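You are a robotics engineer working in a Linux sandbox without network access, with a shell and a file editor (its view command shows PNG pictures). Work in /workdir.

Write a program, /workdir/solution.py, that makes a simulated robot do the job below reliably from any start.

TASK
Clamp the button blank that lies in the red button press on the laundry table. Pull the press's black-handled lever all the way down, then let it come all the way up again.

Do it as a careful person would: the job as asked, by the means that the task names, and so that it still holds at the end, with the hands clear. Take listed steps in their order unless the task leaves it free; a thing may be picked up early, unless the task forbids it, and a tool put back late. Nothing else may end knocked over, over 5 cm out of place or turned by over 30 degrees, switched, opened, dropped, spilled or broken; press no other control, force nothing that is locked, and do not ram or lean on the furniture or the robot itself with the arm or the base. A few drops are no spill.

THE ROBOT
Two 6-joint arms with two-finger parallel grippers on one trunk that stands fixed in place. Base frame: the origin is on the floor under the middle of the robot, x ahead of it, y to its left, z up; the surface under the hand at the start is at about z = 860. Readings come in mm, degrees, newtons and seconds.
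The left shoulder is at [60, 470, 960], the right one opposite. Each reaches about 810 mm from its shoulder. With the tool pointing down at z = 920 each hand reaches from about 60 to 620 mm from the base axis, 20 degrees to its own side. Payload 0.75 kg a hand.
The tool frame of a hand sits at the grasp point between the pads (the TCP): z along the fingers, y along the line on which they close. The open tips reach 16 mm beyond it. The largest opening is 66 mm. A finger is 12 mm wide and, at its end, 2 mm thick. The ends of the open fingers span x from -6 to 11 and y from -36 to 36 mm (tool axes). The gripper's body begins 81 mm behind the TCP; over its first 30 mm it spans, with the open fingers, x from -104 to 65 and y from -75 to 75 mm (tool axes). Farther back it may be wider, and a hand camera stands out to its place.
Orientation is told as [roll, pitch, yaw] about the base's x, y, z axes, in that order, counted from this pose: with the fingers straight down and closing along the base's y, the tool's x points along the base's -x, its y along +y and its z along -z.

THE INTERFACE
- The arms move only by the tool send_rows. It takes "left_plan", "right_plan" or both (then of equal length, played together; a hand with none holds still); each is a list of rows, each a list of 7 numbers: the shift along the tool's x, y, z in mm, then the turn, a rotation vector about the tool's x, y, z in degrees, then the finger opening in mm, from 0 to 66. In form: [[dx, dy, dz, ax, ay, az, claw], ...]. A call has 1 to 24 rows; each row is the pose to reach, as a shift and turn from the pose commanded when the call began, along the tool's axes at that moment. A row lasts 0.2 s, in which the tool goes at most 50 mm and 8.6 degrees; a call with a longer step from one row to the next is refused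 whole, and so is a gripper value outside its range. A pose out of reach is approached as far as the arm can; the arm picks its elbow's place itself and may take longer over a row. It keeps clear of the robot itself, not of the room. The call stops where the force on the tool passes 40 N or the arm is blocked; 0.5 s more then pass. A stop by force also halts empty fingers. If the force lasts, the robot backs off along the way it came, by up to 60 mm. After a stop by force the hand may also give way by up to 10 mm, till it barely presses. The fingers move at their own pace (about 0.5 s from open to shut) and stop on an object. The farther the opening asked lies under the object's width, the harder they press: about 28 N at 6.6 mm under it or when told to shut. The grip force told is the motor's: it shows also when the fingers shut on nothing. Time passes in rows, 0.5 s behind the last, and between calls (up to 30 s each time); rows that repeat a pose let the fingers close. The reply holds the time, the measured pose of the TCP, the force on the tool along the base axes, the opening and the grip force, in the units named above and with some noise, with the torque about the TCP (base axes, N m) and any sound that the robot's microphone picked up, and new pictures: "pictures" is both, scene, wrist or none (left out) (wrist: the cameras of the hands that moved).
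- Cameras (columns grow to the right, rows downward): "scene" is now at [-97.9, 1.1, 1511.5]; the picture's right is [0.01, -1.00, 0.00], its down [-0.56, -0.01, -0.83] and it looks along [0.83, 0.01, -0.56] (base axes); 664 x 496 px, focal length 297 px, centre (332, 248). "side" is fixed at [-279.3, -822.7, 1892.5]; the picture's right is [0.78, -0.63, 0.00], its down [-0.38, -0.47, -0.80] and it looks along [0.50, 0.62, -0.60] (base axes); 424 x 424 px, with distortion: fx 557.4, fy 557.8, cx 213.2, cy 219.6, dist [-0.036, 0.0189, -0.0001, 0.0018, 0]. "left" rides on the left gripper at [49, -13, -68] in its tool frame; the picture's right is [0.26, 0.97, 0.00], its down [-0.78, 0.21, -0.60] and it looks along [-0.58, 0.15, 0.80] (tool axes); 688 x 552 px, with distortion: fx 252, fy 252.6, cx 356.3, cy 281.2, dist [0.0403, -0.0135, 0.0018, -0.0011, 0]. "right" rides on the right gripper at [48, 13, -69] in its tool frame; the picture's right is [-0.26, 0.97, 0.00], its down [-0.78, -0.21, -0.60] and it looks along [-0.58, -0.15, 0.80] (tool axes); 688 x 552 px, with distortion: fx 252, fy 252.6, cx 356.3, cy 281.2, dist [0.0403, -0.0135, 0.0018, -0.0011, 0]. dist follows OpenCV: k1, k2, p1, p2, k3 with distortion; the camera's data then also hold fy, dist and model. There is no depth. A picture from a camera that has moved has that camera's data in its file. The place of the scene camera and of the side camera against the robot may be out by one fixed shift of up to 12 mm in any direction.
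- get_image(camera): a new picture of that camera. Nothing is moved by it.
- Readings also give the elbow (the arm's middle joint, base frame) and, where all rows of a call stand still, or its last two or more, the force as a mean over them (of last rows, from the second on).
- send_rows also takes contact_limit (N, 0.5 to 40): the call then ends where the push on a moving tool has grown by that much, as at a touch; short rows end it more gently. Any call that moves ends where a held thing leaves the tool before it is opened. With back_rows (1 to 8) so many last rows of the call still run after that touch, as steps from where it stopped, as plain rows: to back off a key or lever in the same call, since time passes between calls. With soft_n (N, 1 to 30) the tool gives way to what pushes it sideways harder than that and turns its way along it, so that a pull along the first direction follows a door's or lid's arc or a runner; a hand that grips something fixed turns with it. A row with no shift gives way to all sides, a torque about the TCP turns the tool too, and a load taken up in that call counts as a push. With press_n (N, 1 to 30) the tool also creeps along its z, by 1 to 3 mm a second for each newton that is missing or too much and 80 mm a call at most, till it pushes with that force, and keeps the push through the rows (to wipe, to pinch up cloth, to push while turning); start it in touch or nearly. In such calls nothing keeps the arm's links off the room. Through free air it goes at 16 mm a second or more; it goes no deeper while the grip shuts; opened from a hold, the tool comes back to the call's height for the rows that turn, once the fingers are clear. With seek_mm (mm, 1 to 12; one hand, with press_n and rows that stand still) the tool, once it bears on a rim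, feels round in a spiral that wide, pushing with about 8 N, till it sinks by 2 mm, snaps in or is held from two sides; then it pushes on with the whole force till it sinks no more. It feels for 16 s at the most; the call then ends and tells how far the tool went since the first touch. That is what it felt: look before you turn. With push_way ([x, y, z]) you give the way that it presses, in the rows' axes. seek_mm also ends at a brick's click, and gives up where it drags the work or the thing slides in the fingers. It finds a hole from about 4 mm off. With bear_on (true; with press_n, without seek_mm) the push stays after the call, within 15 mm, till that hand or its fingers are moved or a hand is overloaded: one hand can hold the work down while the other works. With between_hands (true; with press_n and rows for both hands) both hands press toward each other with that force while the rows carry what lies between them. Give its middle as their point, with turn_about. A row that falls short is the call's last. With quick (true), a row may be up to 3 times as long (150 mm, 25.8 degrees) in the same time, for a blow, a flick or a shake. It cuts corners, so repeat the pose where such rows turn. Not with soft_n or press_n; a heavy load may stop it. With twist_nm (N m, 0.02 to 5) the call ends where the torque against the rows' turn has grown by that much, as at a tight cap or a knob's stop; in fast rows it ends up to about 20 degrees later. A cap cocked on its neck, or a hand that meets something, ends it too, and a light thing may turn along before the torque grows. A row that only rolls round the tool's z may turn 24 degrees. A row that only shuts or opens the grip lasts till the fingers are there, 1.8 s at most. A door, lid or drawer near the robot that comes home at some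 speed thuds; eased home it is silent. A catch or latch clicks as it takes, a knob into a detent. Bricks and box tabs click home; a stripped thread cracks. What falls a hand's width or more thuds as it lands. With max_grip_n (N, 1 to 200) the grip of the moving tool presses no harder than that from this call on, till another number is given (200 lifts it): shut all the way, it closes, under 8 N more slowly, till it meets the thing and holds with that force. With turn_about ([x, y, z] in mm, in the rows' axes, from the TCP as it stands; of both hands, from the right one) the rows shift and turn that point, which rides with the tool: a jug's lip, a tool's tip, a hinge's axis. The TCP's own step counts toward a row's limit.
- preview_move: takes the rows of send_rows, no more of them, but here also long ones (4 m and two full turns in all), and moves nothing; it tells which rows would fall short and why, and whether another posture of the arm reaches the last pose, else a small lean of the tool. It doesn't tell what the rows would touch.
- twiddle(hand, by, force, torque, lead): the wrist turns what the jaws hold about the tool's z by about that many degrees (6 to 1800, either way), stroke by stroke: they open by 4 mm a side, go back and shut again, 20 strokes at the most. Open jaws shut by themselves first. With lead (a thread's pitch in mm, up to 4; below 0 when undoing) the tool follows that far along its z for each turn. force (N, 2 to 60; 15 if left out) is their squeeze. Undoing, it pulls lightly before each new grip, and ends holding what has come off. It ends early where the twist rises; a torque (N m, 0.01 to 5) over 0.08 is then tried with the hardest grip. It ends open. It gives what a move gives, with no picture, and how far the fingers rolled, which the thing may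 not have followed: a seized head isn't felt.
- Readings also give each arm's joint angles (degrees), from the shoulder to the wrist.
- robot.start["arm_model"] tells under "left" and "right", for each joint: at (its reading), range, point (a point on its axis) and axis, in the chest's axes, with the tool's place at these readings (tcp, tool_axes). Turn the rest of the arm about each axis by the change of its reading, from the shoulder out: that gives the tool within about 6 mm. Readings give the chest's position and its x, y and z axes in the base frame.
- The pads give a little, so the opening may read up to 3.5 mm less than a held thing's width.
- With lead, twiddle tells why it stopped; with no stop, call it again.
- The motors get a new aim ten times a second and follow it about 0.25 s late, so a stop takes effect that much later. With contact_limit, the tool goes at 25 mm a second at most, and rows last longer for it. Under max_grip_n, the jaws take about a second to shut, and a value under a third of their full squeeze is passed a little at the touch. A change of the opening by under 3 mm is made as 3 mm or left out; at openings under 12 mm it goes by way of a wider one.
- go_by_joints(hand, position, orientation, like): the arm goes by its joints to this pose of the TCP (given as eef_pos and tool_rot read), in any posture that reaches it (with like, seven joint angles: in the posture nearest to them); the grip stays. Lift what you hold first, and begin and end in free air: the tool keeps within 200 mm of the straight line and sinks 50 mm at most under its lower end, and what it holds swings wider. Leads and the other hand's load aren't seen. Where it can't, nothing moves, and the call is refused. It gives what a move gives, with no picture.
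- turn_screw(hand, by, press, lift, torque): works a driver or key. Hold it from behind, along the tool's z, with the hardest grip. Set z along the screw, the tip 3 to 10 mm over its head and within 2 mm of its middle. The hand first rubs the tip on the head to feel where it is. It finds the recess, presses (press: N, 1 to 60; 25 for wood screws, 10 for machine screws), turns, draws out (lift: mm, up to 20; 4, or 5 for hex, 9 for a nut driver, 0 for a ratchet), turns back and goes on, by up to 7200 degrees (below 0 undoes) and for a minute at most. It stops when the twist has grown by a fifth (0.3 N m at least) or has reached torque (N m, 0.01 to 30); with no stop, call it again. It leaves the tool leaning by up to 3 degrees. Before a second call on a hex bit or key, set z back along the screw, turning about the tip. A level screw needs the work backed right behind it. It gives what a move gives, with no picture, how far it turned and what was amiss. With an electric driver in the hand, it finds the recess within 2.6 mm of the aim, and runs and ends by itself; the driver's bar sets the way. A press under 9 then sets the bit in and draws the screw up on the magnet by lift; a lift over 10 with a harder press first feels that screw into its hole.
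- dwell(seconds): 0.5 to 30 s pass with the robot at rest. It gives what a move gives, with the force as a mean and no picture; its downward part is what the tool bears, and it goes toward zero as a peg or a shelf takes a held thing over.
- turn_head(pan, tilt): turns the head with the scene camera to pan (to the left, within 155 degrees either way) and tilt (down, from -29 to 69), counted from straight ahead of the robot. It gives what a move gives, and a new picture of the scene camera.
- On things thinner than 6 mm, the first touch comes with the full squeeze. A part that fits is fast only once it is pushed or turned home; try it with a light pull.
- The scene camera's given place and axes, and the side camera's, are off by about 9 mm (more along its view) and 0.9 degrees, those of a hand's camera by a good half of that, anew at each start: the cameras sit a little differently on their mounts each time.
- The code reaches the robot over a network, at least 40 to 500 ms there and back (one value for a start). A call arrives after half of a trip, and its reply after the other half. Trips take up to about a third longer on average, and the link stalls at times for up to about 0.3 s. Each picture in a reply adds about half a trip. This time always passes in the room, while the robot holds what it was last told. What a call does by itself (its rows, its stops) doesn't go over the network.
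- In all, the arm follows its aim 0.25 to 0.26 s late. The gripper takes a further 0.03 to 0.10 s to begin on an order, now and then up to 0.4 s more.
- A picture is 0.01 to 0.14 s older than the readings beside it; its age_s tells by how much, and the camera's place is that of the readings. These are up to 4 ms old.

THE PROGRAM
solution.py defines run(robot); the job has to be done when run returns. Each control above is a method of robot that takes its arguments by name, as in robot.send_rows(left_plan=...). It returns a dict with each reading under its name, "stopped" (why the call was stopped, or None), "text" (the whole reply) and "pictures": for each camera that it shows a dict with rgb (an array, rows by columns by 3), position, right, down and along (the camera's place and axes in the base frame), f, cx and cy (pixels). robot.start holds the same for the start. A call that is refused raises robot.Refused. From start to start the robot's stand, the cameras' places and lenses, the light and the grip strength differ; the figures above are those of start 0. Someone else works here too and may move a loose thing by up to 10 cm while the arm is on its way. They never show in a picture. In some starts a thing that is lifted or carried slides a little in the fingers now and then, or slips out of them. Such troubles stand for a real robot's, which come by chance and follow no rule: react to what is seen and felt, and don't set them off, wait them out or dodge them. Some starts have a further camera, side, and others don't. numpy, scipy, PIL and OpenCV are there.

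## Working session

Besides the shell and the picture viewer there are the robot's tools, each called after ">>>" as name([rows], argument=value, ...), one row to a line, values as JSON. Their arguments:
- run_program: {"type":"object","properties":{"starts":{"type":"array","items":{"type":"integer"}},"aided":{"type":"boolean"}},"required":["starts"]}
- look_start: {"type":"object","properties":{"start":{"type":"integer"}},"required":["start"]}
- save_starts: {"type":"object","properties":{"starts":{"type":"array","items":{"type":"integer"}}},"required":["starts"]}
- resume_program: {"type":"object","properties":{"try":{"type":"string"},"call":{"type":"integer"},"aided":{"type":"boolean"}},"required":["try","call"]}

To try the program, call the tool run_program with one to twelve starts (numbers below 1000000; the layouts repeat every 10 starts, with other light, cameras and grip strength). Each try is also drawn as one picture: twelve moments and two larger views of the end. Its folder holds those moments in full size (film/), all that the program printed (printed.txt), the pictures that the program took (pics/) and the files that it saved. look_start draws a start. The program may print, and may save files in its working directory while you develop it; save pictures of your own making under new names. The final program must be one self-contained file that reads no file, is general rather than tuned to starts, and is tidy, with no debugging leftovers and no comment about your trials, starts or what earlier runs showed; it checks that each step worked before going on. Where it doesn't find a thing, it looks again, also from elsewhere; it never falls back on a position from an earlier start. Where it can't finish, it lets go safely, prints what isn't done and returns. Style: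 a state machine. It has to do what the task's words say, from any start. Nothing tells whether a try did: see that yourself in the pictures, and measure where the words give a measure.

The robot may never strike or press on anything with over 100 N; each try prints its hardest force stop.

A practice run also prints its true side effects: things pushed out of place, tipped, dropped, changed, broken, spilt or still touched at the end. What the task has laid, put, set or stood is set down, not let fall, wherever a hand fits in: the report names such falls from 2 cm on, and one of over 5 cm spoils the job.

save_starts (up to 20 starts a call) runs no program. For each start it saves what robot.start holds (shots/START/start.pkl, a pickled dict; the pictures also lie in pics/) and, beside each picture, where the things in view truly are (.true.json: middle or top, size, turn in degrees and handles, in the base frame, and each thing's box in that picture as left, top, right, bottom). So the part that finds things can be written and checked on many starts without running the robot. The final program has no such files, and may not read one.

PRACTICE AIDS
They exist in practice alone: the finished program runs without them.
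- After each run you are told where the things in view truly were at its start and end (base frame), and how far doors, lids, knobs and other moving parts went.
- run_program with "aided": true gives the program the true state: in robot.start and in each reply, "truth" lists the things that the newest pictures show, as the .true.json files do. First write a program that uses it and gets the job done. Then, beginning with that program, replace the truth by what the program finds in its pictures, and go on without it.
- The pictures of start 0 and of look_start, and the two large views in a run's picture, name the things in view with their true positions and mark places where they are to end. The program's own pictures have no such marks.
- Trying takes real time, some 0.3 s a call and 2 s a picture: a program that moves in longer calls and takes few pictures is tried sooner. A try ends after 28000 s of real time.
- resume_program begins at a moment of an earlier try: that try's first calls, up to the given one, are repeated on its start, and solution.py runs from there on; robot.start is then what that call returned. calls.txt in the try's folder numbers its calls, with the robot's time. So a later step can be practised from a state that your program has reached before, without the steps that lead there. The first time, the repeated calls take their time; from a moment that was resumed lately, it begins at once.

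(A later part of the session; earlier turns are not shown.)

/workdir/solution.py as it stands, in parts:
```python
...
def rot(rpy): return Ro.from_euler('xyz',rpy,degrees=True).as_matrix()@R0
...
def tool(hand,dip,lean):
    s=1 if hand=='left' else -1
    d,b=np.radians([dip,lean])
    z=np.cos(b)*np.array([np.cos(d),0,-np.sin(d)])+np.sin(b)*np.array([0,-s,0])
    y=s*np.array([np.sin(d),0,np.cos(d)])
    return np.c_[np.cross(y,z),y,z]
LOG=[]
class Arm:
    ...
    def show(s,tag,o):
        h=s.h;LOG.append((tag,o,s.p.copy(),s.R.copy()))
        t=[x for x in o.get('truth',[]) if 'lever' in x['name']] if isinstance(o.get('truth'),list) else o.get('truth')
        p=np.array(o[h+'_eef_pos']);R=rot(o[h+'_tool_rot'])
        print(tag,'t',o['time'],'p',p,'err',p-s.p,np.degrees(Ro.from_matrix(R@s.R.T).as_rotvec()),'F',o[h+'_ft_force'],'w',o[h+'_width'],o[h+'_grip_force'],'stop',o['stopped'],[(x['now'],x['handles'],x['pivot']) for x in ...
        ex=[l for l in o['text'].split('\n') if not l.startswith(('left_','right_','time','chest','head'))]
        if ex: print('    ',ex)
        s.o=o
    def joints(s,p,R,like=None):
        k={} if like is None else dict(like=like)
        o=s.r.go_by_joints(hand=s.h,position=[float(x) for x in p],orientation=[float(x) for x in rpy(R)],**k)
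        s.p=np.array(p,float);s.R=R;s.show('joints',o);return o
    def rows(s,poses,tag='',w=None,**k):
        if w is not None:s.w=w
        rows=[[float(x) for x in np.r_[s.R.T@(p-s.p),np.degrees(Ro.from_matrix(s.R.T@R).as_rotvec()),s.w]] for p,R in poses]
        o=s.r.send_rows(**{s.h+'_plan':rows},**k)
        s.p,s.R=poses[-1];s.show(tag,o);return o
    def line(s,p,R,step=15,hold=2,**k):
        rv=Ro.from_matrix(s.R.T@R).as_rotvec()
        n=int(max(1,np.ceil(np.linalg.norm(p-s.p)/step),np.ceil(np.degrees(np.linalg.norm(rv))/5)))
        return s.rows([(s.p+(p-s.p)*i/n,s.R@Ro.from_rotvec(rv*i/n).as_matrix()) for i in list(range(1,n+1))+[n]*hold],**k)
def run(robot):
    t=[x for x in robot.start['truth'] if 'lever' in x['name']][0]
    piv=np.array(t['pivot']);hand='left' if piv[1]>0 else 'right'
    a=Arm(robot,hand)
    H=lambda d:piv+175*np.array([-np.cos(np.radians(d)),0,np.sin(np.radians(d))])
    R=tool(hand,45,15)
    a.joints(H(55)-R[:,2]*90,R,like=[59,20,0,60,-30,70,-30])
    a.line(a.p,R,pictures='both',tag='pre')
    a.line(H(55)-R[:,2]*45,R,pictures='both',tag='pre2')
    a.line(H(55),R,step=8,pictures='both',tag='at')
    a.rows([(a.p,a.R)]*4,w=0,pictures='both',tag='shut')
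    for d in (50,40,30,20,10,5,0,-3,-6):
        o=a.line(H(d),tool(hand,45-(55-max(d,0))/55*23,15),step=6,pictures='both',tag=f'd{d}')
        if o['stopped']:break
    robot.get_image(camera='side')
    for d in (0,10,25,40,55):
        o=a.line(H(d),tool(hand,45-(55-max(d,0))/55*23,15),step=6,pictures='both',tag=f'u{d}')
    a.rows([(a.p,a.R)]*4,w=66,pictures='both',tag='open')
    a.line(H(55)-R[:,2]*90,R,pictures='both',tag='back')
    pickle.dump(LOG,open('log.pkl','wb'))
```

View /workdir/runs/002_start0/film.png

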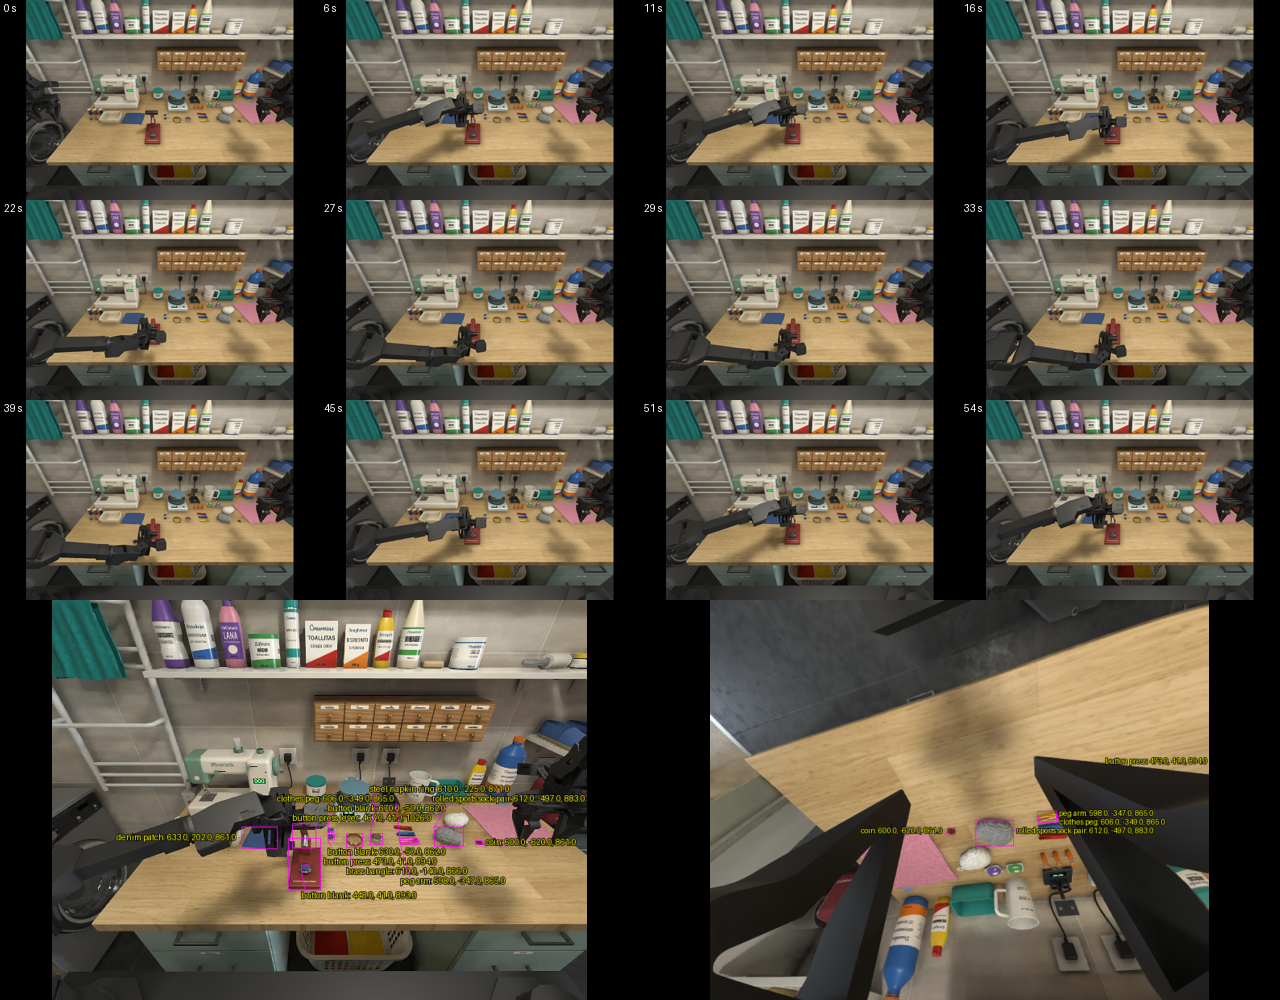

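```bash
cd /workdir; cat > dev/tile.py <<'E'
import sys,cv2,numpy as np
out,cols,sc=sys.argv[1],int(sys.argv[2]),float(sys.argv[3])
ims=[]
for f in sys.argv[4:]:
    im=cv2.imread(f);im=cv2.resize(im,(int(688*sc),int(688*sc*im.shape[0]/im.shape[1])),interpolation=cv2.INTER_AREA)
    c=np.zeros((int(552*sc),int(688*sc),3),np.uint8);h=min(c.shape[0],im.shape[0]);c[:h]=im[:h]
    cv2.putText(c,'/'.join(f.split('/')[-3::2]),(5,15),0,.5,(0,255,255),1);ims.append(c)
while len(ims)%cols: ims.append(ims[0]*0)
cv2.imwrite(out,np.vstack([np.hstack(ims[i:i+cols]) for i in range(0,len(ims),cols)]))
E
P=runs/002_start0/pics; python dev/tile.py dev/t.png 3 0.85 $P/002_left.png $P/003_left.png $P/004_left.png $P/005_left.png $P/010_left.png $P/014_left.png $P/014_scene.png $P/015_side.png $P/022_left.png
```

```text
(no output)
```

View /workdir/dev/t.png

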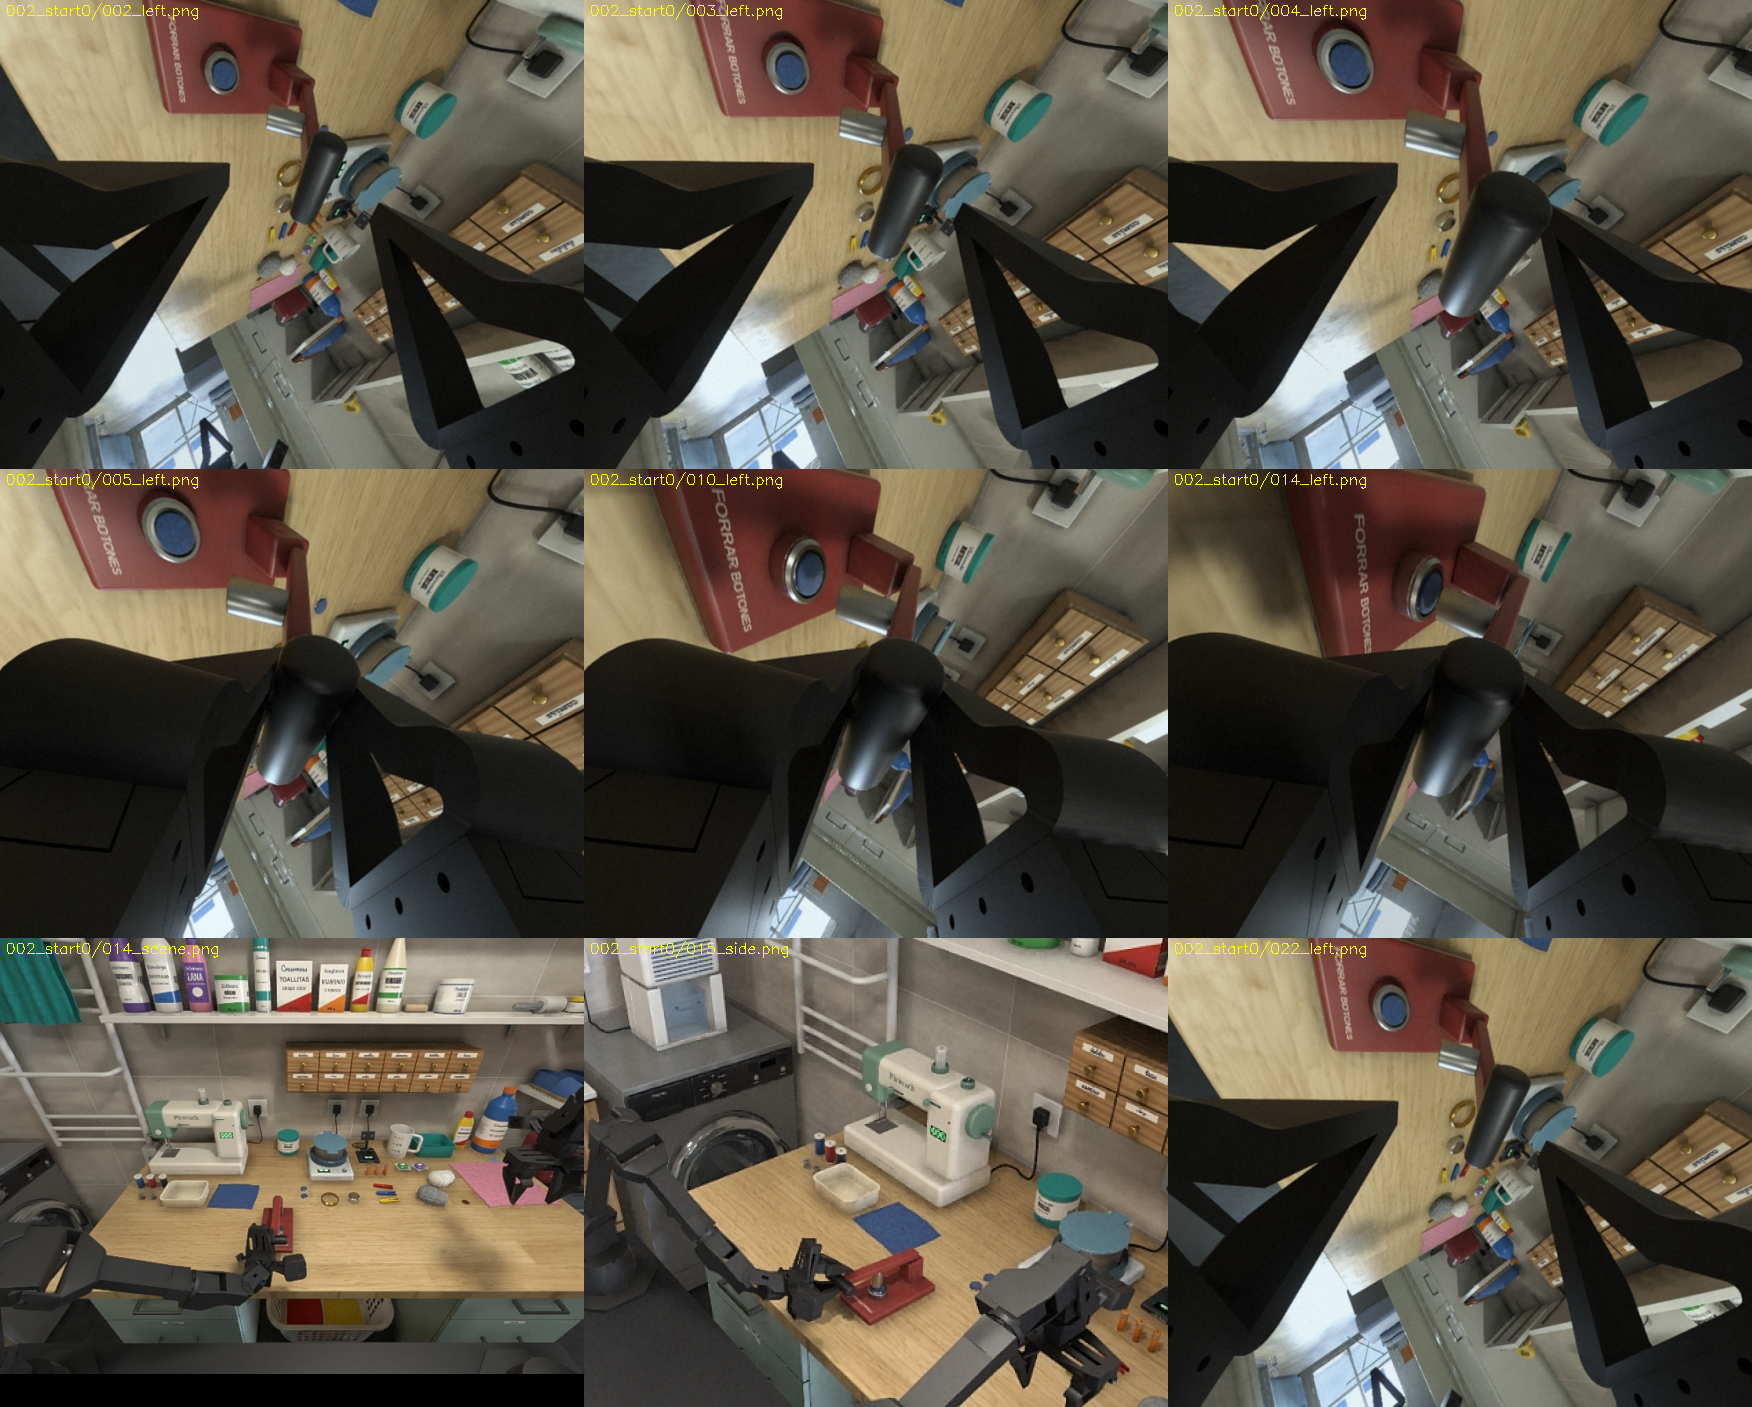

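```bash
cd /workdir; cp solution.py dev/explore1.py; python - <<'E'
s=open('solution.py').read()
s=s[:s.index('def run(robot)')]
s=s.replace("""('left_','right_','time','chest','head'))]""","""('left_','right_','time','chest','head')) and 'joints allow' not in l]""")
open('dev/base.py','w').write(s)
s+='''
def run(robot):
    t=[x for x in robot.start['truth'] if 'lever' in x['name']][0]
    piv=np.array(t['pivot']);hand='left' if piv[1]>0 else 'right'
    a=Arm(robot,hand)
    H=lambda d:piv+175*np.array([-np.cos(np.radians(d)),0,np.sin(np.radians(d))])
    R=tool(hand,45,15)
    a.joints(H(55)-R[:,2]*60,R,like=[59,20,0,60,-30,70,-30])
    a.line(H(55)+[0,0,6],R,step=8,tag='at',pictures='wrist')
    a.rows([(a.p,a.R)]*4,w=0,tag='shut')
    for d in (45,35,25,15,5,0):
        o=a.line(H(d),tool(hand,45-(55-max(d,0))/55*23,15),step=6,tag=f'd{d}',pictures='wrist')
    for k in range(9):
        o=a.line(a.p-[0,0,9],a.R,step=3,tag=f'push{k}',pictures='wrist')
        if o['stopped']:break
    robot.get_image(camera='side')
    if o['stopped']: a.p=np.array(o[hand+'_eef_pos']);a.R=rot(o[hand+'_tool_rot'])
    for d in (0,25,40,55):
        o=a.line(H(d),tool(hand,45-(55-max(d,0))/55*23,15),step=6,tag=f'u{d}')
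    a.rows([(a.p,a.R)]*4,w=66,tag='open')
    a.line(H(55)-R[:,2]*90,R,pictures='both',tag='back')
    pickle.dump(LOG,open('log.pkl','wb'))
'''
open('solution.py','w').write(s)
E
```

```text
(no output)
```

>>> run_program(starts=[0,1,2,3], aided=true)

```text
start 0: the program ran to its end; ended at 52 s after 22 calls; force stops 1, the hardest at 40 N; side effects: none; picture: runs/003_start0/film.png
truly, at the start (base frame, mm): button press lever middle [469.0, 40.0, 1026.0], turned to -55.0 degrees (shut -55.0, open 0.0); rolled sports sock pair middle [612.0, -497.0, 883.0]; steel bobbin middle [620.0, 490.0, 869.0], turned -90.0 degrees; peg arm middle [598.0, -347.0, 865.0], turned to -0.0 degrees (shut 0.0, open 14.0); steel bobbin middle [620.0, 530.0, 869.0], turned -90.0 degrees; notions tray middle [620.0, 370.0, 880.0], turned -90.0 degrees; clothes peg middle [606.0, -349.0, 865.0], turned -82.0 degrees; coin middle [600.0, -620.0, 861.0], turned 90.0 degrees
truly, at the end (base frame, mm): button press lever middle [469.0, 40.0, 1026.0], turned to -55.0 degrees (shut -55.0, open 0.0); button blank middle [450.0, 40.0, 892.0], turned 90.0 degrees; button press middle [475.0, 40.0, 894.0], turned -90.0 degrees; button blank middle [630.0, -50.0, 862.0], turned 90.0 degrees; denim patch middle [633.0, 202.0, 861.0], its own corners [[573.0, 288.0, 862.0], [562.0, 130.0, 862.0], [689.0, 118.0, 863.0], [700.0, 276.0, 861.0]], 100% lying open; brass bangle middle [610.0, -140.0, 866.0], turned 90.0 degrees; button blank middle [670.0, -50.0, 862.0], turned 90.0 degrees; rolled sports sock pair middle [612.0, -497.0, 883.0]; peg arm middle [598.0, -347.0, 865.0], turned to -0.0 degrees (shut 0.0, open 14.0); bobbin winder slider middle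 [772.0, 275.0, 1095.0], slid to 0.0 (shut 0.0, open 30.0); steel napkin ring middle [610.0, -225.0, 871.0], turned 90.0 degrees; clothes peg middle [606.0, -349.0, 865.0], turned -82.0 degrees; notions tray middle [620.0, 370.0, 880.0], turned -90.0 degrees; coin middle [600.0, -620.0, 861.0], turned 90.0 degrees
truly, parts that move: button press lever turns from -55 (shut) to 0 (open) degrees: -55 at the start, -55 to 0 on the way, -55 at the end; peg arm turns from 0 (shut) to 14 (open) degrees: -0 at the start, -0 to -0 on the way, -0 at the end; bobbin winder slider slides from 0 (shut) to 30 (open) mm: 0 at the start, 0 to 0 on the way, 0 at the end; sewing machine handwheel turns from 0 (shut) to 360 (open) degrees: 0 at the start, 0 to 0 on the way, 0 at the end
[ 0.9 -6.  32.2] [-0.9 -3.2 -1. ] F [-7.4, 10.0, 26.2] w 25.9 27.5 stop None [(-1.9, [[360.0, 40.0, 943.0]], [535.0, 40.0, 937.0])]
     ['heard: thud']
push3 t 30.9 p [361.7  33.2 936.5] err [ 1.7 -6.8 35.5] [-0.9 -3.5 -1.1] F [-8.8, 12.0, 29.5] w 27.1 27.7 stop None [(0.0, [[360.0, 40.0, 937.0]], [535.0, 40.0, 937.0])]
push4 t 32.9 p [362.9  32.4 936.3] err [ 2.9 -7.6 44.3] [-1.7 -4.2 -1.3] F [-8.5, 13.0, 34.2] w 27.6 27.7 stop None [(0.0, [[360.0, 40.0, 937.0]], [535.0, 40.0, 937.0])]
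push5 t 34.4 p [365.   29.6 960.1] err [  5.  -10.4  77.1] [-2.2 -7.2 -1.9] F [-4.9, 10.7, 16.2] w 21.1 27.5 stop stopped in row 3 (left hand): the force on the tool passed its limit at 40 N (the readings are from after the stop); the commanded pose is now the measured one [(-8.6, [[362.0, 40.0, 963.0]], [535.0, 40.0, 937.0])]
     ['stops so far: 1, the hardest at 40 N', 'stopped in row 3 (left hand): the force on the tool passed its limit at 40 N (the readings are from after the stop); the commanded pose is now the measured one']
u0 t 37.4 p [362.   35.5 948.9] err [ 2.  -4.5 11.9] [-1.3 -1.5 -0.6] F [0.6, -2.6, 16.4] w 25.9 28.0 stop None [(-4.2, [[360.0, 40.0, 950.0]], [535.0, 40.0, 937.0])]
     ['stops so far: 1, the hardest at 40 N']
u25 t 41.2 p [ 376.8   37.2 1008.2] err [ 0.4 -2.8 -2.8] [-0.3 -0.3 -1.2] F [0.2, -3.5, 8.7] w 21.1 27.9 stop None [(-24.8, [[376.0, 40.0, 1010.0]], [535.0, 40.0, 937.0])]
     ['stops so far: 1, the hardest at 40 N']
u40 t 44.1 p [ 397.8   39.  1040.6] err [-3.1 -1.  -8.9] [-0.   0.8 -1.5] F [-7.4, 11.6, 3.9] w 18.7 28.2 stop None [(-37.6, [[396.0, 40.0, 1044.0]], [535.0, 40.0, 937.0])]
     ['stops so far: 1, the hardest at 40 N']
u55 t 47.0 p [ 432.3   40.9 1070.1] err [ -2.3   0.9 -10.3] [-0.1  1.1 -1.1] F [-11.7, 14.3, 2.6] w 18.5 27.8 stop None [(-52.3, [[428.0, 40.0, 1076.0]], [535.0, 40.0, 937.0])]
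     ['stops so far: 1, the hardest at 40 N']
open t 49.2 p [ 432.9   40.6 1070.7] err [-1.7  0.6 -9.7] [-0.   0.7 -1.3] F [5.7, -9.9, 5.7] w 65.8 0.1 stop None [(-55.0, [[435.0, 40.0, 1080.0]], [535.0, 40.0, 937.0])]
     ["left hand out of reach, approached as far as the arm can: row 1 (row 1: the arm can't take that pose from this posture; short by 0.0 mm and 3.0 degrees)", 'stops so far: 1, the hardest at 40 N']
back t 51.7 p [ 380.6   63.6 1105.5] err [  7.4   0.3 -36.3] [ 0.8  1.  -1.3] F [9.2, -15.5, 3.8] w 65.8 0.2 stop None [(-55.0, [[435.0, 40.0, 1080.0]], [535.0, 40.0, 937.0])]
     ['stops so far: 1, the hardest at 40 N']

start 1: the program ran to its end; ended at 50 s after 22 calls; force stops 1, the hardest at 40 N; side effects: none; picture: runs/003_start1/film.png
truly, at the start (base frame, mm): button press lever middle [519.0, -10.0, 1026.0], turned to -55.0 degrees (shut -55.0, open 0.0)
truly, at the end (base frame, mm): button press lever middle [518.0, -10.0, 1026.0], turned to -55.0 degrees (shut -55.0, open 0.0); button blank middle [498.0, -10.0, 892.0], turned 90.0 degrees; button press middle [524.0, -10.0, 894.0], turned -90.0 degrees; button blank middle [680.0, -100.0, 862.0], turned 90.0 degrees; brass bangle middle [660.0, -190.0, 866.0], turned 90.0 degrees; button blank middle [720.0, -100.0, 862.0], turned 90.0 degrees; denim patch middle [683.0, 152.0, 861.0], its own corners [[623.0, 238.0, 862.0], [612.0, 80.0, 862.0], [739.0, 68.0, 863.0], [750.0, 226.0, 861.0]], 100% lying open; steel napkin ring middle [660.0, -275.0, 871.0], turned 90.0 degrees
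truly, parts that move: button press lever turns from -55 (shut) to 0 (open) degrees: -55 at the start, -55 to 0 on the way, -55 at the end; bobbin winder slider slides from 0 (shut) to 30 (open) mm: 0 at the start, 0 to 0 on the way, 0 at the end; sewing machine handwheel turns from 0 (shut) to 360 (open) degrees: 0 at the start, 0 to 0 on the way, 0 at the end
4] F [-7.3, -9.1, 29.3] w 22.3 33.4 stop None [(-6.8, [[409.0, -12.0, 958.0]], [583.0, -10.0, 937.0])]
push2 t 27.2 p [412.4  -4.2 953.3] err [ 2.4  5.8 43.3] [ 0.2 -4.4  1.5] F [-8.3, -9.9, 29.6] w 23.8 33.2 stop None [(-4.1, [[409.0, -11.0, 949.0]], [583.0, -10.0, 937.0])]
push3 t 29.1 p [412.6  -3.5 946.5] err [ 2.6  6.5 45.5] [ 0.3 -4.6  1.5] F [-8.2, -8.3, 29.7] w 24.9 33.4 stop None [(-1.7, [[409.0, -11.0, 942.0]], [584.0, -10.0, 937.0])]
     ['heard: thud']
push4 t 31.0 p [413.1  -2.4 941.6] err [ 3.1  7.6 49.6] [ 0.9 -4.8  1.6] F [-9.2, -11.0, 32.3] w 25.8 33.0 stop None [(0.0, [[409.0, -10.0, 937.0]], [584.0, -9.0, 937.0])]
push5 t 32.7 p [416.7  -1.3 969.7] err [ 6.7  8.7 86.7] [ 1.7 -8.2  2. ] F [-3.9, -9.4, 14.4] w 19.4 33.2 stop stopped in row 4 (right hand): the force on the tool passed its limit at 40 N (the readings are from after the stop); the commanded pose is now the measured one [(-10.2, [[412.0, -9.0, 968.0]], [584.0, -9.0, 937.0])]
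     ['stops so far: 1, the hardest at 40 N', 'stopped in row 4 (right hand): the force on the tool passed its limit at 40 N (the readings are from after the stop); the commanded pose is now the measured one']
u0 t 35.6 p [413.1  -3.2 954.7] err [ 3.1  6.8 17.7] [ 0.  -2.7  1.8] F [5.6, 1.6, 16.8] w 24.4 32.4 stop None [(-4.6, [[409.0, -10.0, 951.0]], [584.0, -9.0, 937.0])]
     ['stops so far: 1, the hardest at 40 N']
u25 t 39.4 p [ 427.    -6.5 1005.3] err [ 0.6  3.5 -5.7] [-0.7 -0.1  1.8] F [1.3, -2.1, 7.4] w 21.8 32.6 stop None [(-22.9, [[422.0, -10.0, 1005.0]], [584.0, -9.0, 937.0])]
     ['stops so far: 1, the hardest at 40 N']
u40 t 42.2 p [ 448.8   -8.3 1038.4] err [ -2.1   1.7 -11.1] [0.5 1.4 1.2] F [-8.8, -12.2, 2.9] w 19.1 32.5 stop None [(-36.9, [[444.0, -10.0, 1042.0]], [584.0, -9.0, 937.0])]
     ['stops so far: 1, the hardest at 40 N']
u55 t 45.0 p [ 481.9   -9.5 1067.8] err [ -2.7   0.5 -12.6] [0.9 1.7 1. ] F [-14.6, -16.6, 0.3] w 18.8 32.9 stop None [(-51.9, [[476.0, -10.0, 1075.0]], [584.0, -9.0, 937.0])]
     ['stops so far: 1, the hardest at 40 N']
open t 47.6 p [ 481.9  -10.3 1067.8] err [ -2.7  -0.3 -12.6] [0.6 1.8 0.8] F [-9.4, -14.3, -8.0] w 65.5 0.0 stop None [(-55.0, [[483.0, -10.0, 1080.0]], [584.0, -9.0, 937.0])]
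     ['stops so far: 1, the hardest at 40 N']
back t 50.0 p [ 431.7  -29.7 1100.4] err [  8.5   3.6 -41.4] [-1.   3.7 -0.1] F [12.8, 19.4, 5.4] w 65.5 0.0 stop None [(-55.0, [[483.0, -10.0, 1080.0]], [584.0, -9.0, 937.0])]
     ['stops so far: 1, the hardest at 40 N']

start 2: the program ran to its end; ended at 44 s after 22 calls; force stops 1, the hardest at 40 N; side effects: none; picture: runs/003_start2/film.png
truly, at the start (base frame, mm): button press lever middle [469.0, -10.0, 1026.0], turned to -55.0 degrees (shut -55.0, open 0.0); rolled sports sock pair middle [612.0, -547.0, 883.0]; peg arm middle [598.0, -397.0, 865.0], turned to -0.0 degrees (shut 0.0, open 14.0); clothes peg middle [606.0, -399.0, 865.0], turned -82.0 degrees; steel bobbin middle [620.0, 480.0, 869.0], turned -90.0 degrees; steel bobbin middle [620.0, 440.0, 869.0], turned -90.0 degrees
truly, at the end (base frame, mm): button press lever middle [468.0, -9.0, 1026.0], turned to -55.0 degrees (shut -55.0, open 0.0); button blank middle [449.0, -9.0, 892.0], turned 90.0 degrees; button press middle [474.0, -9.0, 894.0], turned -90.0 degrees; button blank middle [630.0, -100.0, 862.0], turned 90.0 degrees; brass bangle middle [610.0, -190.0, 866.0], turned 90.0 degrees; button blank middle [670.0, -100.0, 862.0], turned 90.0 degrees; denim patch middle [633.0, 152.0, 861.0], its own corners [[573.0, 238.0, 862.0], [562.0, 80.0, 862.0], [689.0, 68.0, 863.0], [700.0, 226.0, 861.0]], 100% lying open; steel napkin ring middle [610.0, -275.0, 871.0], turned 90.0 degrees; steel bobbin middle [620.0, 480.0, 869.0], turned -90.0 degrees; steel bobbin middle [620.0, 440.0, 869.0], turned -90.0 degrees
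truly, parts that move: button press lever turns from -55 (shut) to 0 (open) degrees: -55 at the start, -55 to -0.9 on the way, -55 at the end; peg arm turns from 0 (shut) to 14 (open) degrees: -0 at the start, -0 to -0 on the way, -0 at the end; bobbin winder slider slides from 0 (shut) to 30 (open) mm: 0 at the start, 0 to 0 on the way, 0 at the end; ultrasonic start button slides from 0 (shut) to 4 (open) mm: -0 at the start, -0 to -0 on the way, -0 at the end; sewing machine handwheel turns from 0 (shut) to 360 (open) degrees: 0 at the start, 0 to 0 on the way, 0 at the end
 1.1 -4.   0.9] F [-6.7, -10.5, 29.4] w 20.7 32.8 stop None [(-9.0, [[362.0, -9.0, 964.0]], [535.0, -10.0, 937.0])]
push2 t 24.1 p [364.3  -4.8 953.6] err [ 4.3  5.2 43.6] [ 1.  -4.1  1. ] F [-6.2, -8.8, 30.9] w 21.9 33.2 stop None [(-6.1, [[361.0, -8.0, 956.0]], [535.0, -9.0, 937.0])]
push3 t 25.8 p [364.1  -4.1 946.6] err [ 4.1  5.9 45.6] [ 1.1 -4.3  1.1] F [-7.1, -11.5, 33.7] w 23.1 33.1 stop None [(-3.7, [[361.0, -8.0, 948.0]], [535.0, -9.0, 937.0])]
push4 t 27.4 p [364.4  -3.4 938.7] err [ 4.4  6.6 46.7] [ 1.2 -4.3  1.1] F [-8.5, -13.6, 33.6] w 24.6 33.0 stop None [(-0.9, [[360.0, -7.0, 940.0]], [535.0, -9.0, 937.0])]
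     ['heard: thud']
push5 t 28.7 p [368.5  -1.7 964.5] err [ 8.5  8.3 81.5] [ 2.7 -7.4  1.3] F [-3.2, -10.1, 15.7] w 18.9 32.7 stop stopped in row 4 (right hand): the force on the tool passed its limit at 40 N (the readings are from after the stop); the commanded pose is now the measured one [(-10.3, [[363.0, -7.0, 968.0]], [536.0, -9.0, 937.0])]
     ['stops so far: 1, the hardest at 40 N', 'stopped in row 4 (right hand): the force on the tool passed its limit at 40 N (the readings are from after the stop); the commanded pose is now the measured one']
u0 t 30.9 p [365.2  -3.4 954.3] err [ 5.2  6.6 17.3] [ 0.2 -2.8  1.7] F [8.9, 3.0, 17.2] w 22.8 32.4 stop None [(-6.3, [[361.0, -7.0, 956.0]], [535.0, -9.0, 937.0])]
     ['stops so far: 1, the hardest at 40 N']
u25 t 34.5 p [ 379.9   -6.7 1007.4] err [ 3.5  3.3 -3.6] [-0.  -0.2  1.3] F [4.8, 0.7, 9.5] w 19.8 32.9 stop None [(-25.4, [[376.0, -9.0, 1012.0]], [534.0, -9.0, 937.0])]
     ['stops so far: 1, the hardest at 40 N']
u40 t 37.1 p [ 397.6   -7.4 1034.7] err [ -3.3   2.6 -14.8] [0.6 1.7 0.8] F [-3.1, -8.9, 1.7] w 18.9 32.9 stop None [(-36.5, [[393.0, -9.0, 1041.0]], [534.0, -9.0, 937.0])]
     ['stops so far: 1, the hardest at 40 N']
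u55 t 39.7 p [ 430.7   -8.1 1065.1] err [ -3.9   1.9 -15.3] [0.9 2.1 0.3] F [-11.1, -14.5, 0.1] w 18.3 33.1 stop None [(-51.4, [[425.0, -9.0, 1074.0]], [534.0, -9.0, 937.0])]
     ['stops so far: 1, the hardest at 40 N']
open t 42.0 p [ 432.    -8.6 1065.6] err [ -2.6   1.4 -14.8] [1.  2.  0.2] F [0.7, -0.5, -0.9] w 65.7 0.1 stop None [(-55.0, [[434.0, -9.0, 1080.0]], [534.0, -9.0, 937.0])]
     ['stops so far: 1, the hardest at 40 N']
back t 44.1 p [ 382.8  -28.1 1103.9] err [  9.6   5.2 -37.9] [-2.   3.4 -0.2] F [9.9, 16.3, 3.8] w 65.7 0.0 stop None [(-55.0, [[434.0, -9.0, 1080.0]], [534.0, -9.0, 937.0])]
     ['stops so far: 1, the hardest at 40 N']

start 3: the program ran to its end; ended at 43 s after 21 calls; force stops 1, the hardest at 40 N; side effects: none; picture: runs/003_start3/film.png
truly, at the start (base frame, mm): button press lever middle [469.0, 40.0, 1026.0], turned to -55.0 degrees (shut -55.0, open 0.0); rolled sports sock pair middle [612.0, -497.0, 883.0]; steel bobbin middle [620.0, 490.0, 869.0], turned -90.0 degrees; peg arm middle [598.0, -347.0, 865.0], turned to -0.0 degrees (shut 0.0, open 14.0); steel bobbin middle [620.0, 530.0, 869.0], turned -90.0 degrees; notions tray middle [620.0, 370.0, 880.0], turned -90.0 degrees; clothes peg middle [606.0, -349.0, 865.0], turned -82.0 degrees; coin middle [600.0, -620.0, 861.0], turned 90.0 degrees
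truly, at the end (base frame, mm): button press lever middle [468.0, 40.0, 1026.0], turned to -55.0 degrees (shut -55.0, open 0.0); button blank middle [449.0, 41.0, 893.0], turned 90.0 degrees; button press middle [474.0, 40.0, 894.0], turned -90.0 degrees; button blank middle [630.0, -50.0, 862.0], turned 90.0 degrees; denim patch middle [633.0, 202.0, 861.0], its own corners [[573.0, 288.0, 862.0], [562.0, 130.0, 862.0], [689.0, 118.0, 863.0], [700.0, 276.0, 861.0]], 100% lying open; brass bangle middle [610.0, -140.0, 866.0], turned 90.0 degrees; button blank middle [670.0, -50.0, 862.0], turned 90.0 degrees; rolled sports sock pair middle [612.0, -497.0, 883.0]; peg arm middle [598.0, -347.0, 865.0], turned to -0.0 degrees (shut 0.0, open 14.0); bobbin winder slider middle [772.0, 275.0, 1095.0], slid to 0.0 (shut 0.0, open 30.0); steel napkin ring middle [610.0, -225.0, 871.0], turned 90.0 degrees; clothes peg middle [606.0, -349.0, 865.0], turned -82.0 degrees; notions tray middle [620.0, 370.0, 880.0], turned -90.0 degrees; coin middle [600.0, -620.0, 861.0], turned 90.0 degrees
truly, parts that move: button press lever turns from -55 (shut) to 0 (open) degrees: -55 at the start, -55 to 0 on the way, -55 at the end; peg arm turns from 0 (shut) to 14 (open) degrees: -0 at the start, -0 to -0 on the way, -0 at the end; bobbin winder slider slides from 0 (shut) to 30 (open) mm: 0 at the start, 0 to 0 on the way, 0 at the end; sewing machine handwheel turns from 0 (shut) to 360 (open) degrees: 0 at the start, 0 to 0 on the way, 0 at the end; ultrasonic start button slides from 0 (shut) to 4 (open) mm: -0 at the start, -0 to -0 on the way, -0 at the end
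 32.4] [-1.2 -3.1 -1.6] F [-7.0, 6.2, 26.9] w 23.0 31.5 stop None [(-6.4, [[360.0, 41.0, 956.0]], [534.0, 40.0, 937.0])]
push1 t 23.2 p [359.8  32.8 952.9] err [-0.2 -7.2 33.9] [-1.3 -3.2 -1.7] F [-7.4, 5.9, 27.5] w 24.4 30.2 stop None [(-3.8, [[360.0, 41.0, 949.0]], [534.0, 40.0, 937.0])]
push2 t 24.9 p [360.1  32.5 945.3] err [ 0.1 -7.5 35.3] [-1.3 -3.4 -1.7] F [-8.0, 7.6, 28.1] w 25.8 30.9 stop None [(-1.2, [[359.0, 41.0, 941.0]], [534.0, 40.0, 937.0])]
     ['heard: thud']
push3 t 26.6 p [360.1  32.  941.8] err [ 0.1 -8.  40.8] [-1.8 -3.8 -1.3] F [-9.6, 13.2, 32.9] w 26.3 30.4 stop None [(0.0, [[359.0, 41.0, 937.0]], [534.0, 40.0, 937.0])]
push4 t 27.8 p [360.9  29.8 966.8] err [  0.9 -10.2  74.8] [-2.5 -6.8 -2.1] F [-6.5, 11.3, 15.7] w 20.4 30.4 stop stopped in row 3 (left hand): the force on the tool passed its limit at 40 N (the readings are from after the stop); the commanded pose is now the measured one [(-8.9, [[361.0, 41.0, 964.0]], [534.0, 40.0, 937.0])]
     ['stops so far: 1, the hardest at 40 N', 'stopped in row 3 (left hand): the force on the tool passed its limit at 40 N (the readings are from after the stop); the commanded pose is now the measured one']
u0 t 30.2 p [362.6  31.7 955. ] err [ 2.6 -8.3 18. ] [-1.7 -1.9 -1.1] F [-0.9, 4.2, 19.5] w 25.5 31.3 stop None [(-4.7, [[360.0, 41.0, 951.0]], [534.0, 40.0, 937.0])]
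     ['stops so far: 1, the hardest at 40 N']
u25 t 33.9 p [ 378.9   36.4 1011.4] err [ 2.5 -3.6  0.4] [-0.2 -0.3 -1.4] F [-0.2, -0.9, 10.9] w 20.7 31.0 stop None [(-25.0, [[376.0, 41.0, 1011.0]], [534.0, 40.0, 937.0])]
     ['stops so far: 1, the hardest at 40 N']
u40 t 36.5 p [ 399.4   38.7 1041.7] err [-1.5 -1.3 -7.8] [-0.6  1.1 -0.9] F [-7.2, 7.9, 6.7] w 18.8 31.4 stop None [(-37.7, [[396.0, 41.0, 1044.0]], [534.0, 40.0, 937.0])]
     ['stops so far: 1, the hardest at 40 N']
u55 t 39.1 p [ 434.1   40.7 1070.5] err [-0.5  0.7 -9.9] [-1.   1.3 -0.6] F [-11.4, 13.4, 3.8] w 18.5 31.4 stop None [(-52.9, [[429.0, 41.0, 1076.0]], [534.0, 40.0, 937.0])]
     ['stops so far: 1, the hardest at 40 N']
open t 40.9 p [ 437.1   42.5 1055. ] err [  2.5   2.5 -25.4] [0.2 2.9 0.5] F [-8.8, 14.5, -4.8] w 66.1 0.1 stop None [(-55.0, [[434.0, 41.0, 1080.0]], [534.0, 40.0, 937.0])]
     ['stops so far: 1, the hardest at 40 N']
back t 43.1 p [ 384.7   62.5 1105.9] err [ 11.5  -0.8 -35.9] [1.5 3.3 0.7] F [8.5, -14.5, 2.2] w 66.1 0.1 stop None [(-55.0, [[434.0, 41.0, 1080.0]], [534.0, 40.0, 937.0])]
     ['stops so far: 1, the hardest at 40 N']
```

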